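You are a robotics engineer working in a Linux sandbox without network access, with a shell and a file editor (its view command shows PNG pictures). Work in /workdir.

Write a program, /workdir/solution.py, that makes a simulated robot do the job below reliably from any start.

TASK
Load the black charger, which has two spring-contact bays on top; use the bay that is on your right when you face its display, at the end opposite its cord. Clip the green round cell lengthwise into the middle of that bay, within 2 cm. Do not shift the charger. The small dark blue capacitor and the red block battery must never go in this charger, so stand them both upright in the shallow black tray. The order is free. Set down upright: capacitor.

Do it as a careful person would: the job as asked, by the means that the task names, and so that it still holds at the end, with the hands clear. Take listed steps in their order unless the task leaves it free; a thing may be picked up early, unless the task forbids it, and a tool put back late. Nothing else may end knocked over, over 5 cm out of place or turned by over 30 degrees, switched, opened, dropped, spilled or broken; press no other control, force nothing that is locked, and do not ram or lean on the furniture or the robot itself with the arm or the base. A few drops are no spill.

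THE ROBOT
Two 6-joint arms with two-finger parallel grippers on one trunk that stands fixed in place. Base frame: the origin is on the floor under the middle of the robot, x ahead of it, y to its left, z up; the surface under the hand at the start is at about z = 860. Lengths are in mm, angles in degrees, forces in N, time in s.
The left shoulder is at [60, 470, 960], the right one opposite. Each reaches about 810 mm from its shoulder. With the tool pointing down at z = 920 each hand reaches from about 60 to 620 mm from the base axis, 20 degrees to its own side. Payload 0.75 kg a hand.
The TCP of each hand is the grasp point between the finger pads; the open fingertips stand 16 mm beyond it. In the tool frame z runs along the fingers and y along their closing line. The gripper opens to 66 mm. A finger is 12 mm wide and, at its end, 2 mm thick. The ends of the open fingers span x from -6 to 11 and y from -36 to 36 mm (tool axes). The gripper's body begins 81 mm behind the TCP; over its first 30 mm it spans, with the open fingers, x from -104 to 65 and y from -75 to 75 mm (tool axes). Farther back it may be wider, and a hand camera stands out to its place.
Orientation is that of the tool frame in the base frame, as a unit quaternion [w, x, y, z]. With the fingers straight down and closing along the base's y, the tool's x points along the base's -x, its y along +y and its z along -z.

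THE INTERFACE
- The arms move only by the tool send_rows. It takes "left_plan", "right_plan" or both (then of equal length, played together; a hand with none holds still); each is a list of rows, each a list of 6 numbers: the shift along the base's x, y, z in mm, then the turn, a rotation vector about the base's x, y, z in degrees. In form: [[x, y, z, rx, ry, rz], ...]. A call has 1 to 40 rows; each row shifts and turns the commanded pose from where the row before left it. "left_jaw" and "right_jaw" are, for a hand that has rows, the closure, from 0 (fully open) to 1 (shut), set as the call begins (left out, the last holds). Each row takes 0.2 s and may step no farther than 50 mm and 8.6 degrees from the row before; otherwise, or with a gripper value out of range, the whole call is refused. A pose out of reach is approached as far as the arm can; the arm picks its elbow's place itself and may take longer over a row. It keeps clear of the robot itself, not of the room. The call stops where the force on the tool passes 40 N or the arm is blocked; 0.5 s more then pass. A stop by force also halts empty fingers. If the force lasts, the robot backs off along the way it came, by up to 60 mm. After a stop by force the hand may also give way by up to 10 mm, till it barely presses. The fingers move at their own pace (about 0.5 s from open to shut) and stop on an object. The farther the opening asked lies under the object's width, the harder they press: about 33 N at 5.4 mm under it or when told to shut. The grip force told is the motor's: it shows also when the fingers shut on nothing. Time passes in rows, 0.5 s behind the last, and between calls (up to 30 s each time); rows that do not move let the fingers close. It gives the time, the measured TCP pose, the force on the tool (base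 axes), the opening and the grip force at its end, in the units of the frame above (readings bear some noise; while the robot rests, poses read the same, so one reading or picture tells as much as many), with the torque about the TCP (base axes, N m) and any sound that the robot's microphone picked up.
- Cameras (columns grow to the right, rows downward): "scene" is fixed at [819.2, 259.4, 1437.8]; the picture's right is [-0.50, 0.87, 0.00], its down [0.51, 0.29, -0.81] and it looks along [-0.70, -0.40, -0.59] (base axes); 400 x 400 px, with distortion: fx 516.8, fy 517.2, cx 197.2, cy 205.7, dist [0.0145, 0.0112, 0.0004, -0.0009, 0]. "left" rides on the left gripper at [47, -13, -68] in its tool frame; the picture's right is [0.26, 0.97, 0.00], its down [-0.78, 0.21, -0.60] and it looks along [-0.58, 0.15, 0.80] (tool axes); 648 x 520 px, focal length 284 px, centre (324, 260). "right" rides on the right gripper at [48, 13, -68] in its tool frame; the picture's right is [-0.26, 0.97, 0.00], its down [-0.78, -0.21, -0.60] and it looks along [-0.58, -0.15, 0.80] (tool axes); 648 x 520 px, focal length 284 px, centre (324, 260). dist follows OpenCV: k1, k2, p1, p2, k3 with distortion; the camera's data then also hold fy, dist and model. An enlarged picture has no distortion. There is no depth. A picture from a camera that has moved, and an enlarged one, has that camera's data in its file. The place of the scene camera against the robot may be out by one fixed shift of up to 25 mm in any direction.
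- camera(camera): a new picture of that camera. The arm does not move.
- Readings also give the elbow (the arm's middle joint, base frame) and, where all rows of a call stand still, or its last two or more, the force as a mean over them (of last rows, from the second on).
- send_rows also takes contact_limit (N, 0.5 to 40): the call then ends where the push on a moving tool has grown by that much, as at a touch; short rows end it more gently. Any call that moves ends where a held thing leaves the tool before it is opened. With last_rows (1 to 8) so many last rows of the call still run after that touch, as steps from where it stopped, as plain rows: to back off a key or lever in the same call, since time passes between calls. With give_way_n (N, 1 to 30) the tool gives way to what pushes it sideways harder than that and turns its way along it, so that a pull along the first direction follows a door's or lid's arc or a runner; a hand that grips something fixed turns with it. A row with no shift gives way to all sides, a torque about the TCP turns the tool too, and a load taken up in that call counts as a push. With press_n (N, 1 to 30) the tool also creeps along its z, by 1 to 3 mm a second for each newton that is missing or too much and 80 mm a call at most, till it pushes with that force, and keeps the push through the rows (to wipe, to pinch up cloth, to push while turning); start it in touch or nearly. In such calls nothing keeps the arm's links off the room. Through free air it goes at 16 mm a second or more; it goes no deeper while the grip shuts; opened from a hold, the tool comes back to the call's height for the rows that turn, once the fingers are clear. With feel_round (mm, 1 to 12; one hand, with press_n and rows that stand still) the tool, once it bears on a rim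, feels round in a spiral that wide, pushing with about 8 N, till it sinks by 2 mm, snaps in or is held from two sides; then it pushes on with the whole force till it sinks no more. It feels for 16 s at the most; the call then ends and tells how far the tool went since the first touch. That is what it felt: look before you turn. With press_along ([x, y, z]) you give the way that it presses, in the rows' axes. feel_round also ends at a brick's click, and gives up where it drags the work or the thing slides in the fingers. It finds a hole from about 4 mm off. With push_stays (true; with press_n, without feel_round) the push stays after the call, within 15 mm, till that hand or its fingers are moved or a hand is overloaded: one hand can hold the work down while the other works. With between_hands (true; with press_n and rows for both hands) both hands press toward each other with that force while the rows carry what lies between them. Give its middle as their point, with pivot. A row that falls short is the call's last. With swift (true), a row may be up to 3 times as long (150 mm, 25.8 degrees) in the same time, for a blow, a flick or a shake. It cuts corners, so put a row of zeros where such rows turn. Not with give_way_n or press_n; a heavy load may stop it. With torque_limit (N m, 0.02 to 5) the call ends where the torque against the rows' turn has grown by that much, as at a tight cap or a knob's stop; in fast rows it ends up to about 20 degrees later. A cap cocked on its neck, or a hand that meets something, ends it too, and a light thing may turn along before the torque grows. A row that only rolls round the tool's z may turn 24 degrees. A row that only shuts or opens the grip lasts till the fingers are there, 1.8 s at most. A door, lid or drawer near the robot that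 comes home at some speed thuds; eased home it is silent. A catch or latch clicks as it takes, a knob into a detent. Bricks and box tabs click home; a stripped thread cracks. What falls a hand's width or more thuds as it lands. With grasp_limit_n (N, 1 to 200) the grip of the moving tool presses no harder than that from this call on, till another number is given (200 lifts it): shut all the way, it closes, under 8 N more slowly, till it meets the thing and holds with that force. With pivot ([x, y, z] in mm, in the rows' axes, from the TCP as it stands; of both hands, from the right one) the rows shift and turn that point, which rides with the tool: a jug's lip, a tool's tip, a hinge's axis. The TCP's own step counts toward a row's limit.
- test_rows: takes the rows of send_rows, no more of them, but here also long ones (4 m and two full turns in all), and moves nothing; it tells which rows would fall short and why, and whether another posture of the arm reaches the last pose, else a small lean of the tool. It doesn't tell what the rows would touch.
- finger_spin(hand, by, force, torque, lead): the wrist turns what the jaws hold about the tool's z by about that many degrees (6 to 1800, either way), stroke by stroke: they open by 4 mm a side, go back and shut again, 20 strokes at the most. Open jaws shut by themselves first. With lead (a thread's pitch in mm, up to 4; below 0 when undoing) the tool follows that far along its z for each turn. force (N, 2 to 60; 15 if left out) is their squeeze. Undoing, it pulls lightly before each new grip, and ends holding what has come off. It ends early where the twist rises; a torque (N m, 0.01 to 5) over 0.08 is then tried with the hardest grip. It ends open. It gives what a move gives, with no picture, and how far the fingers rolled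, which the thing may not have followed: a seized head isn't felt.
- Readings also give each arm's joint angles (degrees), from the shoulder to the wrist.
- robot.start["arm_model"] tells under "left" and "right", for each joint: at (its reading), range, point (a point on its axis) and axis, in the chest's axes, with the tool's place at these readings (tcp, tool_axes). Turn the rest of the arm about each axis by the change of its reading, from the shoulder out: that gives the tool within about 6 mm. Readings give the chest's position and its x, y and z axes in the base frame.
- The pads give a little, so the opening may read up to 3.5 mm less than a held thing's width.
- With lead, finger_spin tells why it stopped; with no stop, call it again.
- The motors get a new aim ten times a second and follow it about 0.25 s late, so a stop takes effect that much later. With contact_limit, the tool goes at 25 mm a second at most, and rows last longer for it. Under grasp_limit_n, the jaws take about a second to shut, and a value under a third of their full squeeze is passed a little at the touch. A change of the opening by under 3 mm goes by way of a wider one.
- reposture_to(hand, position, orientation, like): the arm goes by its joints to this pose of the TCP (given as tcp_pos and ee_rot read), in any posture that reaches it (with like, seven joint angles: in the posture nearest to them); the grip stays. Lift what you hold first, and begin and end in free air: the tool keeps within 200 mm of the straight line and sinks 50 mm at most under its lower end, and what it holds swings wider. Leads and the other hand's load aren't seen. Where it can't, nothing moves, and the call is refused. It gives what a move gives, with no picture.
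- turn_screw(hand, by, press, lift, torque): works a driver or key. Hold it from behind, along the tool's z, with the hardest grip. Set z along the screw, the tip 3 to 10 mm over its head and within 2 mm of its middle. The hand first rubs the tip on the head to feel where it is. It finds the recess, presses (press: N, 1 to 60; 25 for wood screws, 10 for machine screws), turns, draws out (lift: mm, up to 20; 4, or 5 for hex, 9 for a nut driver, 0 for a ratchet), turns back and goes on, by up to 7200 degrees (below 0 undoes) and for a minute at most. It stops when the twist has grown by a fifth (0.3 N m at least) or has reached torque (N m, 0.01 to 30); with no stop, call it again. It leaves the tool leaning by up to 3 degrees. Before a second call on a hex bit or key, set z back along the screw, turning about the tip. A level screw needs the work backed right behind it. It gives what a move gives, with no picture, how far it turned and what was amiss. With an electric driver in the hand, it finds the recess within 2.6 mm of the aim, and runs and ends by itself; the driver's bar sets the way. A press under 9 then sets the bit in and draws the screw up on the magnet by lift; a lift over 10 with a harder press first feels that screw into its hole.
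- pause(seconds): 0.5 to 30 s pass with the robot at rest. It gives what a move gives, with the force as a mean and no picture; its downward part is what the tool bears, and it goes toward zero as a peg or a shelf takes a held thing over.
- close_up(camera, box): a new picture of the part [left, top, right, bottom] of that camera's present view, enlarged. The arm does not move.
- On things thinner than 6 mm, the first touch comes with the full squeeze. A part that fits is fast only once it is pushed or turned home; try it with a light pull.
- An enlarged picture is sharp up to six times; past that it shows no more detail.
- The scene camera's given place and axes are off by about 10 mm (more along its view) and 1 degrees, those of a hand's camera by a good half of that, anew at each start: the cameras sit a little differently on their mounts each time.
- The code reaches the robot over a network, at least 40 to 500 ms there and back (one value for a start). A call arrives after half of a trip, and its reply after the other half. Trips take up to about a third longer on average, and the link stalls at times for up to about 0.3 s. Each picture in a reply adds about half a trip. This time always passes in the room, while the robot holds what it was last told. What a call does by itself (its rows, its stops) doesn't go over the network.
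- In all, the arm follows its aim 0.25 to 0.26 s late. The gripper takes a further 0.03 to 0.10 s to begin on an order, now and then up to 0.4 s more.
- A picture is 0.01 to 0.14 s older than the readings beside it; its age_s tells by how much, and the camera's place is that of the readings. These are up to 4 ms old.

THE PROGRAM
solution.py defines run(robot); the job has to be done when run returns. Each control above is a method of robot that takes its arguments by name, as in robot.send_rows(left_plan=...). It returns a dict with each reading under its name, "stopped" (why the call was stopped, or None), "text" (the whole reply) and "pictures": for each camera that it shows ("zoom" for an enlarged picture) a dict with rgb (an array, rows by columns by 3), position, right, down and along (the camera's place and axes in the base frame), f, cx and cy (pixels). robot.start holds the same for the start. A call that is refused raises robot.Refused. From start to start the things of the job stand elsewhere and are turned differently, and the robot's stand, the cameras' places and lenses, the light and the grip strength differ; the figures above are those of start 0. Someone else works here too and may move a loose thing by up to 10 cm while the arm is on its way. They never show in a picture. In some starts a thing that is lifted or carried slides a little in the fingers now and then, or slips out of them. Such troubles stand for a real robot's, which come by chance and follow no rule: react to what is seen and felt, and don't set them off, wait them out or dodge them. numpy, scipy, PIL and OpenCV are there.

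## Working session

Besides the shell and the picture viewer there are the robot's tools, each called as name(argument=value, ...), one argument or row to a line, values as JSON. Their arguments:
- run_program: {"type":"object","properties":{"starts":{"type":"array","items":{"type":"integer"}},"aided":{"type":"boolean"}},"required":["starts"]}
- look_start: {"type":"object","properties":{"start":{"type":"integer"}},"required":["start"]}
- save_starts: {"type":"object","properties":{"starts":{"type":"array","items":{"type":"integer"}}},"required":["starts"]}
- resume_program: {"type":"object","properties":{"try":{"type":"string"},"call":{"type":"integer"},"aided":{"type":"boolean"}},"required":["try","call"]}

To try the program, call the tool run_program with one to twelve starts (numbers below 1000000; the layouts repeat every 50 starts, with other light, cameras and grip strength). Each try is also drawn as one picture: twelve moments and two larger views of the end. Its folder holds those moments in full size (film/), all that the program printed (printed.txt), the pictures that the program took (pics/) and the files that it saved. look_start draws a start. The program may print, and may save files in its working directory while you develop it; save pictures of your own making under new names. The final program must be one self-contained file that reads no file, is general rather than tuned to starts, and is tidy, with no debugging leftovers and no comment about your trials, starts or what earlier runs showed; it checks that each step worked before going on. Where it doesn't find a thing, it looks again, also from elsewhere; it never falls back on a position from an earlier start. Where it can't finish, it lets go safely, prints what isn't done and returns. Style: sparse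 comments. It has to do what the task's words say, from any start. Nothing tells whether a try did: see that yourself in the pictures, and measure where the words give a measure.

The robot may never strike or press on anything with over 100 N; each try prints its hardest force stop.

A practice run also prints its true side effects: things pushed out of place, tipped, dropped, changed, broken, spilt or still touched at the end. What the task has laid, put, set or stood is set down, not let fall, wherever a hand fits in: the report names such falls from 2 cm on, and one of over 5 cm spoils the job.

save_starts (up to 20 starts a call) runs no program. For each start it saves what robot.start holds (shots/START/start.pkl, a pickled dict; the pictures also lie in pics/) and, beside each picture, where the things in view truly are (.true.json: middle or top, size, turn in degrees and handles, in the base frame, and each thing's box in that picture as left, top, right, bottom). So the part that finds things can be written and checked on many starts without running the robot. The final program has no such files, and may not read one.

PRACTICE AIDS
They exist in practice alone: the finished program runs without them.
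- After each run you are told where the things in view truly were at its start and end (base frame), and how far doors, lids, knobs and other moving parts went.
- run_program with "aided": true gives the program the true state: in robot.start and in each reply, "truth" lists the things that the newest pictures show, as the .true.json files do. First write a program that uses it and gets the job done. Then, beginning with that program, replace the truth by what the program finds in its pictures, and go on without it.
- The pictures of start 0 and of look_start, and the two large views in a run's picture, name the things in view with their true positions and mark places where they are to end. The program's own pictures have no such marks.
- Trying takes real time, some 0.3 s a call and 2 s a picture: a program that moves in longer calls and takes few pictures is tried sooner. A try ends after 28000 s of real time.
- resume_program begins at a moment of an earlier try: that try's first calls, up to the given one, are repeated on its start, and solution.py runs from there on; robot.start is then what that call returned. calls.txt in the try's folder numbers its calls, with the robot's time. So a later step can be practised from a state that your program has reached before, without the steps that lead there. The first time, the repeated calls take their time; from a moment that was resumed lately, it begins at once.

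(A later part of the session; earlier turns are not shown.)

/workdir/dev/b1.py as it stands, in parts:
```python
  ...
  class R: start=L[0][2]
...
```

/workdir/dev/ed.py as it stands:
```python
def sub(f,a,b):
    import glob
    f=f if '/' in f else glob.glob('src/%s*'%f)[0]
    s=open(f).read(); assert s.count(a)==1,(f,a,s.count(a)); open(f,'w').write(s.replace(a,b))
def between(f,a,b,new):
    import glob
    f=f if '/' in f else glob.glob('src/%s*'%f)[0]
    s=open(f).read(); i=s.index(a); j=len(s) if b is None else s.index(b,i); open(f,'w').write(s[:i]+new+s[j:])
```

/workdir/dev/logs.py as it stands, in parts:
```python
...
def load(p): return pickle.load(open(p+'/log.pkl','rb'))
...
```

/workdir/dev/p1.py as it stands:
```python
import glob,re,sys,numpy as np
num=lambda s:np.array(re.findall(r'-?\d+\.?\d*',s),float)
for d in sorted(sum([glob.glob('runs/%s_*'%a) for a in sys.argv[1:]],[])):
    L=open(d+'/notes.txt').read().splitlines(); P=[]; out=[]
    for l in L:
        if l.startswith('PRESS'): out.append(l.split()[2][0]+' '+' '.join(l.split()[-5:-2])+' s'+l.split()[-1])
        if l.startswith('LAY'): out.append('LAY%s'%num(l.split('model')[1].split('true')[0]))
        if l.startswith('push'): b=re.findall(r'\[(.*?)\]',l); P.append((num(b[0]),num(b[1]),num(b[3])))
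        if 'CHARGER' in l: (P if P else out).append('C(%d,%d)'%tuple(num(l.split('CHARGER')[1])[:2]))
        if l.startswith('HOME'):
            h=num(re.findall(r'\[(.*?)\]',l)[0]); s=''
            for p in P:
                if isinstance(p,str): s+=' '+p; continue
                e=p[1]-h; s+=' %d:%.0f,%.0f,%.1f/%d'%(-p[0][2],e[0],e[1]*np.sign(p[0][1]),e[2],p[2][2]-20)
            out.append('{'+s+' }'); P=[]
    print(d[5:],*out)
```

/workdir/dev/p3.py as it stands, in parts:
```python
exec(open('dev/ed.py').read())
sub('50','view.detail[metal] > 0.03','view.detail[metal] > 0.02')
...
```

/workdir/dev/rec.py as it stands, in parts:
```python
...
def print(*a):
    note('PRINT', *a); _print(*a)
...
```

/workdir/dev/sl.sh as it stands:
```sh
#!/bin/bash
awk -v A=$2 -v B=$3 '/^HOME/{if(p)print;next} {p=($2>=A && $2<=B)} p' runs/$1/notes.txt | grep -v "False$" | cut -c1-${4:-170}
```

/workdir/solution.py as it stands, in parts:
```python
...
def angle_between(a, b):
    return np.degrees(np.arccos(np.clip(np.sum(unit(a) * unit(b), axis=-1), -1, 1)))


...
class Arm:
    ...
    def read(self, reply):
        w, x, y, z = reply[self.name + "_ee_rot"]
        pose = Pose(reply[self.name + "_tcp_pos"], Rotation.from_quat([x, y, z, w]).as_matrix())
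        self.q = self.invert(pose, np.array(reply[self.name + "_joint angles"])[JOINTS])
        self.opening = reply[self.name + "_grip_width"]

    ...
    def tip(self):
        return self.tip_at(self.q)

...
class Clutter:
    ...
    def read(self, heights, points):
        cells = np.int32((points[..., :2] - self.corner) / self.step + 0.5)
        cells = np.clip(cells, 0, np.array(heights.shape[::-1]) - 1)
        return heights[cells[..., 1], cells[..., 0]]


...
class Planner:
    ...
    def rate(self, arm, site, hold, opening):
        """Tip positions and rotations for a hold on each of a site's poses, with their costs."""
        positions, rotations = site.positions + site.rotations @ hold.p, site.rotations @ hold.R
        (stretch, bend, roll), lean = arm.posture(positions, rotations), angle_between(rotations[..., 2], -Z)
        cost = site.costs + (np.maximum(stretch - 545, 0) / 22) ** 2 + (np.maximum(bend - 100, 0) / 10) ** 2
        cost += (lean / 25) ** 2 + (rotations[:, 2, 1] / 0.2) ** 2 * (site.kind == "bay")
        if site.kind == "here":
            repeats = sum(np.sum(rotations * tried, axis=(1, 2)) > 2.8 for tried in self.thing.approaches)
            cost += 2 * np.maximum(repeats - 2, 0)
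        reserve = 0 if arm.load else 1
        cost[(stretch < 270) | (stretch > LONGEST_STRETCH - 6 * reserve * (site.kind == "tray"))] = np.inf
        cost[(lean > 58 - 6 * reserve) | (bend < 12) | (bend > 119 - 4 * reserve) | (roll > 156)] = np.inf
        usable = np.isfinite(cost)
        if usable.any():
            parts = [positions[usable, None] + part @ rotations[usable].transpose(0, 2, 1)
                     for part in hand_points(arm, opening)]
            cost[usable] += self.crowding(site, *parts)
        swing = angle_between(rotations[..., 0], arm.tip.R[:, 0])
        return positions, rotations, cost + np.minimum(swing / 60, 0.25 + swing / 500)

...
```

run_program(
  starts=[50627,51046],
  aided=true,
)

```text
start 50627: the program ran to its end; ended at 299 s after 306 calls; force stops 0; side effects: none; picture: runs/044_start50627/film.png
truly, at the start (base frame, mm): rechargeable cell middle [452.0, -97.0, 867.0], turned 0.0 degrees; right charger bay top [448.0, 50.0, 896.0], turned 0.0 degrees; capacitor middle [240.0, 160.0, 875.0], turned -130.0 degrees; antistatic tray top [380.0, -200.0, 863.0], turned 0.0 degrees; block battery middle [298.0, 256.0, 884.0], turned 72.0 degrees; antistatic tray middle [380.0, -200.0, 871.0], turned 0.0 degrees; left contact spring middle [413.0, 25.0, 903.0], slid to -0.0 (shut 0.0, open 3.0); cell charger middle [430.0, 50.0, 883.0], turned 0.0 degrees; cell charger cord middle [451.0, 202.0, 878.0]; supply lead plug middle [538.0, 0.0, 863.0], turned -90.0 degrees; antistatic brush middle [490.0, 220.0, 868.0], turned 0.0 degrees; four-port controller board middle [576.0, -324.0, 882.0], turned -90.0 degrees; fan push switch middle [630.0, -291.0, 903.0], slid to -0.0 (shut 0.0, open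 3.0); cleaning cloth middle [318.0, 368.0, 861.0]; printed fan bracket middle [650.0, -301.0, 890.0], turned -94.0 degrees; blue audio board middle [535.0, 282.0, 865.0], turned -98.0 degrees
truly, at the end (base frame, mm): rechargeable cell middle [447.0, 51.0, 903.0], turned 0.0 degrees; right charger bay top [448.0, 50.0, 896.0], turned 0.0 degrees; capacitor middle [427.0, -198.0, 879.0], turned -122.0 degrees; antistatic tray top [380.0, -200.0, 863.0], turned 0.0 degrees; block battery middle [349.0, -200.0, 888.0], turned 75.0 degrees; cleaning cloth middle [318.0, 368.0, 861.0]; cell charger plug middle [440.0, 300.0, 881.0], turned 0.0 degrees; antistatic tray middle [380.0, -200.0, 871.0], turned 0.0 degrees; cell charger cord middle [451.0, 202.0, 878.0]; antistatic brush middle [490.0, 220.0, 868.0], turned 0.0 degrees; four-port controller board middle [576.0, -324.0, 882.0], turned -90.0 degrees; card loader board middle [590.0, -463.0, 882.0], turned -88.0 degrees; disc hub middle [620.0, -453.0, 919.0], turned to -0.0 degrees (shut 0.0, open 360.0); ultrasonic bath power switch middle [617.0, 374.0, 891.0], turned to -12.0 degrees (shut -12.0, open 12.0); bath start button middle [620.0, 422.0, 892.0], slid to -0.0 (shut 0.0, open 2.0); cell charger middle [430.0, 50.0, 883.0], turned 0.0 degrees
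truly, parts that move: left contact spring slides from 0 (shut) to 3 (open) mm: -0 at the start, -0 to -0 on the way, -0 at the end; fan push switch slides from 0 (shut) to 3 (open) mm: -0 at the start, -0 to -0 on the way, -0 at the end; ultrasonic bath power switch turns from -12 (shut) to 12 (open) degrees: -12 at the start, -12 to -12 on the way, -12 at the end; right contact spring slides from 0 (shut) to 3 (open) mm: -0 at the start, -0 to 1.2 on the way, 1.1 at the end; disc hub turns from 0 (shut) to 360 (open) degrees: -0 at the start, -0 to -0 on the way, -0 at the end; reset lever turns from 0 (shut) to 22 (open) degrees: -0 at the start, -0 to -0 on the way, -0 at the end; bath start button slides from 0 (shut) to 2 (open) mm: -0 at the start, -0 to -0 on the way, -0 at the end; voltage dial turns from 0 (shut) to 240 (open) degrees: 0 at the start, 0 to 0 on the way, 0 at the end
Done: the battery in the tray
Done: the capacitor in the tray
Done: the cell in the charger

start 51046: the program ran to its end; ended at 301 s after 261 calls; force stops 0; side effects: none; picture: runs/044_start51046/film.png
truly, at the start (base frame, mm): rechargeable cell middle [337.0, -1.0, 867.0], turned 0.0 degrees; right charger bay top [498.0, 50.0, 896.0], turned 0.0 degrees; capacitor middle [476.0, 138.0, 875.0], turned -61.0 degrees; antistatic tray top [430.0, -200.0, 863.0], turned 0.0 degrees; block battery middle [331.0, 210.0, 884.0], turned -82.0 degrees; cell charger middle [480.0, 50.0, 883.0], turned 0.0 degrees; cell charger cord middle [505.0, 203.0, 877.0]; antistatic tray middle [430.0, -200.0, 871.0], turned 0.0 degrees; cell charger plug middle [490.0, 300.0, 881.0], turned 0.0 degrees; cleaning cloth middle [368.0, 368.0, 861.0]; antistatic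 brush middle [540.0, 220.0, 868.0], turned 0.0 degrees; blue audio board middle [585.0, 282.0, 865.0], turned -98.0 degrees; supply lead plug middle [588.0, 0.0, 863.0], turned -90.0 degrees; supply lead middle [666.0, 99.0, 863.0]; lab beaker middle [575.0, 440.0, 907.0], turned -90.0 degrees
truly, at the end (base frame, mm): rechargeable cell middle [496.0, 51.0, 903.0], turned 0.0 degrees; right charger bay top [497.0, 50.0, 896.0], turned 0.0 degrees; capacitor middle [463.0, -200.0, 879.0], turned -56.0 degrees; antistatic tray top [430.0, -200.0, 863.0], turned 0.0 degrees; block battery middle [398.0, -199.0, 888.0], turned -89.0 degrees; cleaning cloth middle [368.0, 368.0, 861.0]; cell charger plug middle [490.0, 300.0, 881.0], turned 0.0 degrees; antistatic tray middle [430.0, -200.0, 871.0], turned 0.0 degrees; cell charger cord middle [505.0, 204.0, 877.0]; lab beaker middle [575.0, 440.0, 907.0], turned -90.0 degrees; antistatic brush middle [540.0, 220.0, 868.0], turned 0.0 degrees; jug of flux cleaner middle [555.0, 550.0, 923.0], turned 0.0 degrees; blue audio board middle [585.0, 282.0, 865.0], turned -98.0 degrees; four-port controller board middle [626.0, -324.0, 882.0], turned -90.0 degrees; reset lever middle [620.0, -271.0, 894.0], turned to -0.0 degrees (shut 0.0, open 22.0); card loader board middle [640.0, -463.0, 882.0], turned -88.0 degrees
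truly, parts that move: ultrasonic bath power switch turns from -12 (shut) to 12 (open) degrees: -12 at the start, -12 to -12 on the way, -12 at the end; voltage dial turns from 0 (shut) to 240 (open) degrees: 0 at the start, 0 to 0 on the way, 0 at the end; left contact spring slides from 0 (shut) to 3 (open) mm: -0 at the start, -0 to -0 on the way, -0 at the end; right contact spring slides from 0 (shut) to 3 (open) mm: -0 at the start, -0 to 1.4 on the way, 1.2 at the end; fan push switch slides from 0 (shut) to 3 (open) mm: -0 at the start, -0 to -0 on the way, -0 at the end; disc hub turns from 0 (shut) to 360 (open) degrees: -0 at the start, -0 to -0 on the way, -0 at the end; reset lever turns from 0 (shut) to 22 (open) degrees: -0 at the start, -0 to -0 on the way, -0 at the end; fan rotor turns from 0 (shut) to 360 (open) degrees: 0 at the start, 0 to 0 on the way, 0 at the end
Done: the battery in the tray
Done: the capacitor in the tray
Done: the cell in the charger
```

```bash
cd /workdir && cp dev/final_v2.py solution.py; bash dev/sl.sh 044_start50627 50 110 190 | head -40; grep -l "keeps changing" runs/*/printed.txt; python3 dev/p1.py 044; for d in runs/03[89]_* runs/041_* runs/044_*; do awk -v D=$d '/^PLAN/{if(n>2)print D,n,p; n=0;p=$0} /^route/{n++} END{if(n>2)print D,n,p}' $d/notes.txt; done | cut -c1-150
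```

```text
spot 52 left capacitor True [241.4 159.1 872.8] z [-0. -0.  1.] err [ 1.4 -0.9 -2.2]
spot 56 scene battery True [299.9 271.3 886.3] z [-0.  0.  1.] err [ 1.9 15.3  2.3]
spot 59 left battery True [298.4 255.  884. ] z [-0.  0.  1.] err [ 0.4 -1.   0. ]
spot 61 left battery True [298.5 254.9 884.2] z [-0.  0.  1.] err [ 0.5 -1.1  0.2]
PLAN 61 battery left open 46 [298.5 254.9 884.2] y-18 p0 r0 bench cost 7.7
spot 64 left battery True [298.4 255.9 884.4] z [-0.  0.  1.] err [ 0.4 -0.1  0.4]
spot 65 left capacitor True [241.4 159.4 871.7] z [-0.  0.  1.] err [ 1.4 -0.6 -3.3]
spot 68 left battery True [298.2 255.7 883.1] z [-0.  0.  1.] err [ 0.2 -0.3 -0.9]
settle 68 [-0.2 -0.2 -0.4  0.  -0.6  0. ] F [1.9 0.  6.2]
settle 69 [ 0.3  0.5 -0.   0.1  0.1  0.1] F [2.2 0.  5.8]
grip 70 25.4 32.7 [297.8 255.3 882.6] y-18 p-1 r0
hold 73 share 1.00 [-0.2 -0.2  0.6] z [  0.4  -0.1 -57.3] err [-0.2  0.2 -1.6] w 25.4
route 73 [297.6 255.5 921. ] y-18 p-1 r0 > [315.8  40.3 920.6] y-15 p0 r0 [-0. -0.  0.]
hold 76 share 1.00 [ 0.1 -0.2  4.7] z [ -0.6  -0.2 -57.3] err [ 0.2 -0.7 -1.7] w 25.4
route 76 [317.3  40.4 917.9] y-15 p0 r0 > [344.1   0.2 904.7] y-15 p0 r0 [-0. -0.  0.]
hold 79 share 1.00 [ 0.2 -0.2  4.4] z [ -0.4  -0.3 -57.3] err [-0.2  0.4 -0.6] w 25.4
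settle 80 [ 0.1  0.4 -0.2  0.1  0.4 -0.1] F [ 2.7 -4.5  6.6]
grip 82 35.5 0.1 [344.   -0.3 887.4] y-14 p0 r0
spot 86 left battery True [344.3  -0.4 883.2] z [-0.  0.  1.] err [ 0.3 -0.4 -0.8]
PLAN 86 battery right open 46 [344.3  -0.4 883.2] y-14 p-1 r0 tray cost 1.1
spot 90 right battery True [342.8  -1.3 884. ] z [-0.  0.  1.] err [-1.2 -1.3  0. ]
spot 91 right cell True [453.4 -99.1 864.7] z [-0.  1.  0.] err [ 1.4 -2.1 -2.3]
spot 94 right battery True [343.5  -0.3 882.3] z [-0.  0.  1.] err [-0.5 -0.3 -1.7]
settle 94 [ 0.1 -0.3 -1.7  0.  -0.1  0. ] F [-13.7 -23.2  -4.1]
settle 98 [-0.6  1.  -2.6 -0.2  0.9 -0.1] F [ 5.   8.8 -3.1]
grip 99 25.3 32.7 [344.7  -0.4 885.4] y-14 p-2 r0
hold 102 share 1.00 [0.9 0.3 3.5] z [ -0.1   0.6 -57.3] err [-0.1  0.1 -2.7] w 25.3
route 102 [343.5  -2.1 923.9] y-14 p-2 r0 > [ 348.4 -200.4  923.5] y-14 p0 r0 [-0. -0.  0.]
learn 105 right tray share 1.00 74 miss [ 0.5  0.6 -0.6  0.1  0.4 -0.3] surprise 0.7 True [ 379.6 -200.1    0. ]
hold 107 share 1.00 [1.5 0.4 2.4] z [  0.3   0.5 -57.3] err [-1.2  1.5  0.3] w 25.3
spot 108 right cell True [453.2 -96.2 866.3] z [ 0.  1. -0.] err [ 1.2  0.8 -0.7]
settle 109 [ 0.4  2.4  0.9  0.1 -0.5 -0.1] F [1.5 2.5 5.9]
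runs/043_start50627/printed.txt
044_start50627 LAY[16.9  0.9  8.1] l y89 p19 r0 s544 { 4:0,4,-0.9/0 } { 4:-0,-0,-1.6/0 }
044_start51046 LAY[16.4  1.8  8.9] l y86 p29 r-4 s552 { 4:-2,2,-0.4/0 } { 4:1,-0,-0.1/0 }
runs/038_start31101 3 PLAN 139 capacitor right open 35 [324.3  -2.6 869.3] y0 p0 r0 tray cost 0.7
runs/038_start31607 3 PLAN 171 capacitor right open 35 [310.7  -1.5 868.9] y-1 p0 r0 tray cost 0.8
runs/039_start34115 3 PLAN 144 capacitor right open 35 [306.1  10.9 869.2] y-1 p0 r0 tray cost 1.0
runs/044_start50627 3 PLAN 151 capacitor right open 35 [325.3  -1.9 869.3] y3 p0 r0 tray cost 0.9
```

```bash
cd /workdir && python3 - <<'E'
import json,numpy as np
for n in (80,84,87,90,94,98,107):
    j=json.load(open('runs/043_start50627/pics/%03d_left.json'%n)); print(n,np.round(j['position']),np.round(j['right'],2))
E
for r in 038_start31101 038_start31607 039_start34115 044_start50627; do awk '/^PLAN/{p=($3=="capacitor"&&$4=="right")} p&&/^(route|learn|hold)/' runs/$r/notes.txt | cut -c1-130; echo; done
```

```text
80 [249. 256. 985.] [0.05 1.   0.01]
84 [269.  38. 983.] [-0.01  1.    0.02]
87 [295.  -0. 989.] [-0.  1. -0.]
90 [267.  37. 991.] [-0.01  1.   -0.01]
94 [293.  -1. 986.] [-0.  1.  0.]
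98 [280.  -1. 990.] [-0.    1.   -0.01]
107 [2.750e+02 1.000e+00 1.037e+03] [-0.01  1.   -0.  ]
hold 154 share 0.95 [ 0.9 -0.  -3.4] z [  0.8   0.9 -57.3] err [ 1.5 -1.6 -4.4] w 14.6
route 154 [326.5   0.4 907.3] y-2 p-1 r0 > [ 463.9 -205.1  906.9] y0 p0 r0 [-0. -0.  0.]
learn 162 right tray share 1.00 81 miss [ 0.9 -0.2  1.  -0.2 -0.4 -0.1] surprise 1.0 True [ 431.5 -204.2   -1.4]
hold 164 share 0.97 [ 0.7 -0.1 -3.3] z [  1.3   0.4 -57.3] err [ 1.8 -2.7 -4.2] w 14.6
route 165 [ 417.5 -201.6 1014.5] y0 p0 r0 > [ 464.1 -204.9  887. ] y0 p1 r0 [-0. -0.  0.]
learn 168 right tray share 1.00 43 miss [-3.5  1.3 -1.5  0.1 -0.3  0.2] surprise 5.8 True [ 430.  -204.3   -1. ]
hold 170 share 0.97 [ 1.  -0.  -3.6] z [  0.8   0.9 -57.3] err [-0.9 -4.1 -3.6] w 14.6
route 171 [ 463.  -205.1  886.9] y0 p1 r0 > [ 477.  -205.1  886.7] y0 p0 r0 [-0. -0.  0.]
hold 177 share 0.95 [ 1.  -0.  -3.5] z [  0.8   0.9 -57.3] err [-0.1 -4.9 -3.5] w 14.6
learn 184 right tray share 1.00 63 miss [ 0.1  0.2 -0.8 -0.1 -0.1  0.2] surprise 0.3 True [ 429.7 -204.5   -0.9]

hold 189 share 1.00 [-0.  -0.1 -1.3] z [  0.2   0.2 -57.3] err [ 1.1  1.  -5.5] w 14.3
route 189 [310.1  -1.  909.1] y4 p0 r0 > [ 414.4 -148.   909. ] y0 p0 r0 [-0. -0.  0.]
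learn 198 right tray share 1.00 83 miss [ 0.6 -0.6 -0.2  0.1 -0.1  0.2] surprise 0.3 True [ 382.6 -148.4    0.3]
hold 200 share 0.92 [-1.2 -0.2  0.4] z [ -1.4  -0.  -57.3] err [ 3.9  0.4 -6.5] w 14.3
route 202 [ 366.7 -137.4 1022.9] y0 p0 r0 > [ 413.5 -148.   890.7] y0 p-1 r0 [-0. -0.  0.]
learn 205 right tray share 1.00 43 miss [-0.8 -0.6 -1.6  0.1 -0.2 -0.1] surprise 1.6 True [ 381.6 -149.2    0.2]
hold 207 share 1.00 [ 0.2 -0.  -1.6] z [  0.1   0.2 -57.3] err [ 3.   0.2 -3.9] w 14.3
route 208 [ 412.2 -147.7  891.5] y0 p-1 r0 > [ 427.8 -148.9  888.7] y0 p0 r0 [-0. -0.  0.]
hold 214 share 0.97 [ 0.  -0.1 -1.3] z [  0.    0.2 -57.3] err [ 1.3  0.6 -4.6] w 14.3
learn 221 right tray share 1.00 63 miss [-0.2 -0.9 -1.1  0.3  0.1 -0. ] surprise 0.9 True [ 380.9 -149.9    0.1]

hold 162 share 0.98 [ 1.5 -0.   2.1] z [ -0.4  -0.6 -57.3] err [ 3.1  0.4 -4.9] w 14.5
route 162 [307.6  11.5 912.6] y3 p-1 r0 > [ 467.3 -250.7  912.4] y0 p0 r0 [-0. -0.  0.]
learn 171 right tray share 1.00 84 miss [ 0.4  0.3  0.5 -0.1 -0.3  0. ] surprise 0.3 True [ 434.2 -250.2   -0.5]
hold 173 share 0.93 [ 0.4 -0.2  3.9] z [ -1.9  -0.7 -57.3] err [ 5.5 -0.1 -5.6] w 14.5
route 174 [ 422.9 -242.8 1017.3] y0 p0 r0 > [ 466.4 -250.2  894.2] y0 p-1 r0 [-0. -0.  0.]
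learn 177 right tray share 1.00 49 miss [-1.7  0.5 -0.9 -0.1 -0.2  0.2] surprise 1.4 True [ 433.2 -250.4   -0.4]
hold 179 share 0.93 [1.7 0.  1.5] z [ -0.5  -0.3 -57.3] err [ 4.  -0.3 -2.5] w 14.5
route 180 [ 465.7 -251.3  894.1] y0 p-1 r0 > [ 480.9 -250.7  891.9] y0 p0 r0 [ 0. -0.  0.]
hold 187 share 0.93 [1.8 0.1 1.4] z [ -0.4  -0.3 -57.3] err [ 1.9 -0.6 -2.8] w 14.5
learn 194 right tray share 1.00 64 miss [-0.5 -0.  -0.9 -0.  -0.   0.2] surprise 0.5 True [ 432.4 -250.7   -0.3]

hold 167 share 0.97 [-0.9 -0.2 -3.7] z [  0.4  -0.1 -57.3] err [ 0.7 -0.6 -5.3] w 14.3
route 167 [322.8  -1.4 906.7] y-3 p0 r0 > [ 411.2 -200.   906.7] y0 p0 r0 [-0. -0.  0.]
learn 175 right tray share 1.00 85 miss [ 0.8  0.2 -0.3 -1.2  0.3  0.1] surprise 1.0 True [ 380.5 -200.    -0.1]
hold 180 share 0.76 0.75 -0.09 -0.13 [-1.1 -0.1 -3.6] z [  1.   -0.4 -57.3] err [ 0.5 -1.4 -4.2] w 14.3
route 182 [ 366.4 -200.4 1024.2] y0 p0 r0 > [ 411.3 -200.   886.7] y0 p1 r0 [ 0. -0.  0.]
learn 185 right tray share 1.00 44 miss [-1.  -0.5 -1.   0.1 -0.1  0.1] surprise 0.8 True [ 379.4 -200.7   -0.1]
hold 187 share 0.94 [-0.6 -0.  -4.4] z [  1.   -0.  -57.3] err [-0.6 -1.3 -2.8] w 14.3
route 189 [ 409.7 -198.3  886. ] y0 p0 r0 > [ 424.7 -200.7  885.9] y0 p0 r0 [-0. -0.  0.]
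hold 195 share 0.91 [-0.7 -0.1 -4.2] z [  0.8  -0.1 -57.3] err [-1.2 -2.2 -1.8] w 14.3
learn 203 right tray share 1.00 63 miss [ 0.1 -0.3 -0.6 -0.2  0.   0.1] surprise 0.2 True [ 379.1 -201.1   -0.1]
```

```bash
cd /workdir && python3 - <<'E'
exec(open('dev/ed.py').read())
sub('70','''        swing = angle_between(rotations[..., 0], arm.tip.R[:, 0])
''','''        if arm.load:
            cost += 0.6 * (np.linalg.norm((positions - arm.tip.p)[:, :2], axis=1) > 8)
        swing = angle_between(rotations[..., 0], arm.tip.R[:, 0])
''')
E
cat src/*.py > solution.py; cp solution.py dev/final_v3.py; md5sum solution.py; diff dev/final_v2.py solution.py; python3 -c "import solution"; grep -n "\.best(\|\.rate(" solution.py
```

```text
50710149a8127c18c5ebc83382885a0e  solution.py
1190a1191,1192
>         if arm.load:
>             cost += 0.6 * (np.linalg.norm((positions - arm.tip.p)[:, :2], axis=1) > 8)
1197:        positions, rotations, costs = self.rate(arm, site, hold, opening)
1255:            return self.best(arm, here, grasp.pose, grasp.opening)
1258:            return self.best(arm, site, grasp.pose, grasp.width + 5)[1] + grasp.cost
1280:                onward = np.minimum(onward, self.rate(arm, site, grasp.pose, grasp.opening)[2] + finish[arm, grasp])
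1286:        options = [(arm, *self.best(arm, seat, hold, STRADDLE))
1371:        tip, _ = planner.best(arm, planner.here(), grasp.pose, grasp.opening)
1432:            tip, _ = planner.best(arm, site, arm.held.moved(degrees=Y * tilt).inverse(), arm.opening + 6)
```

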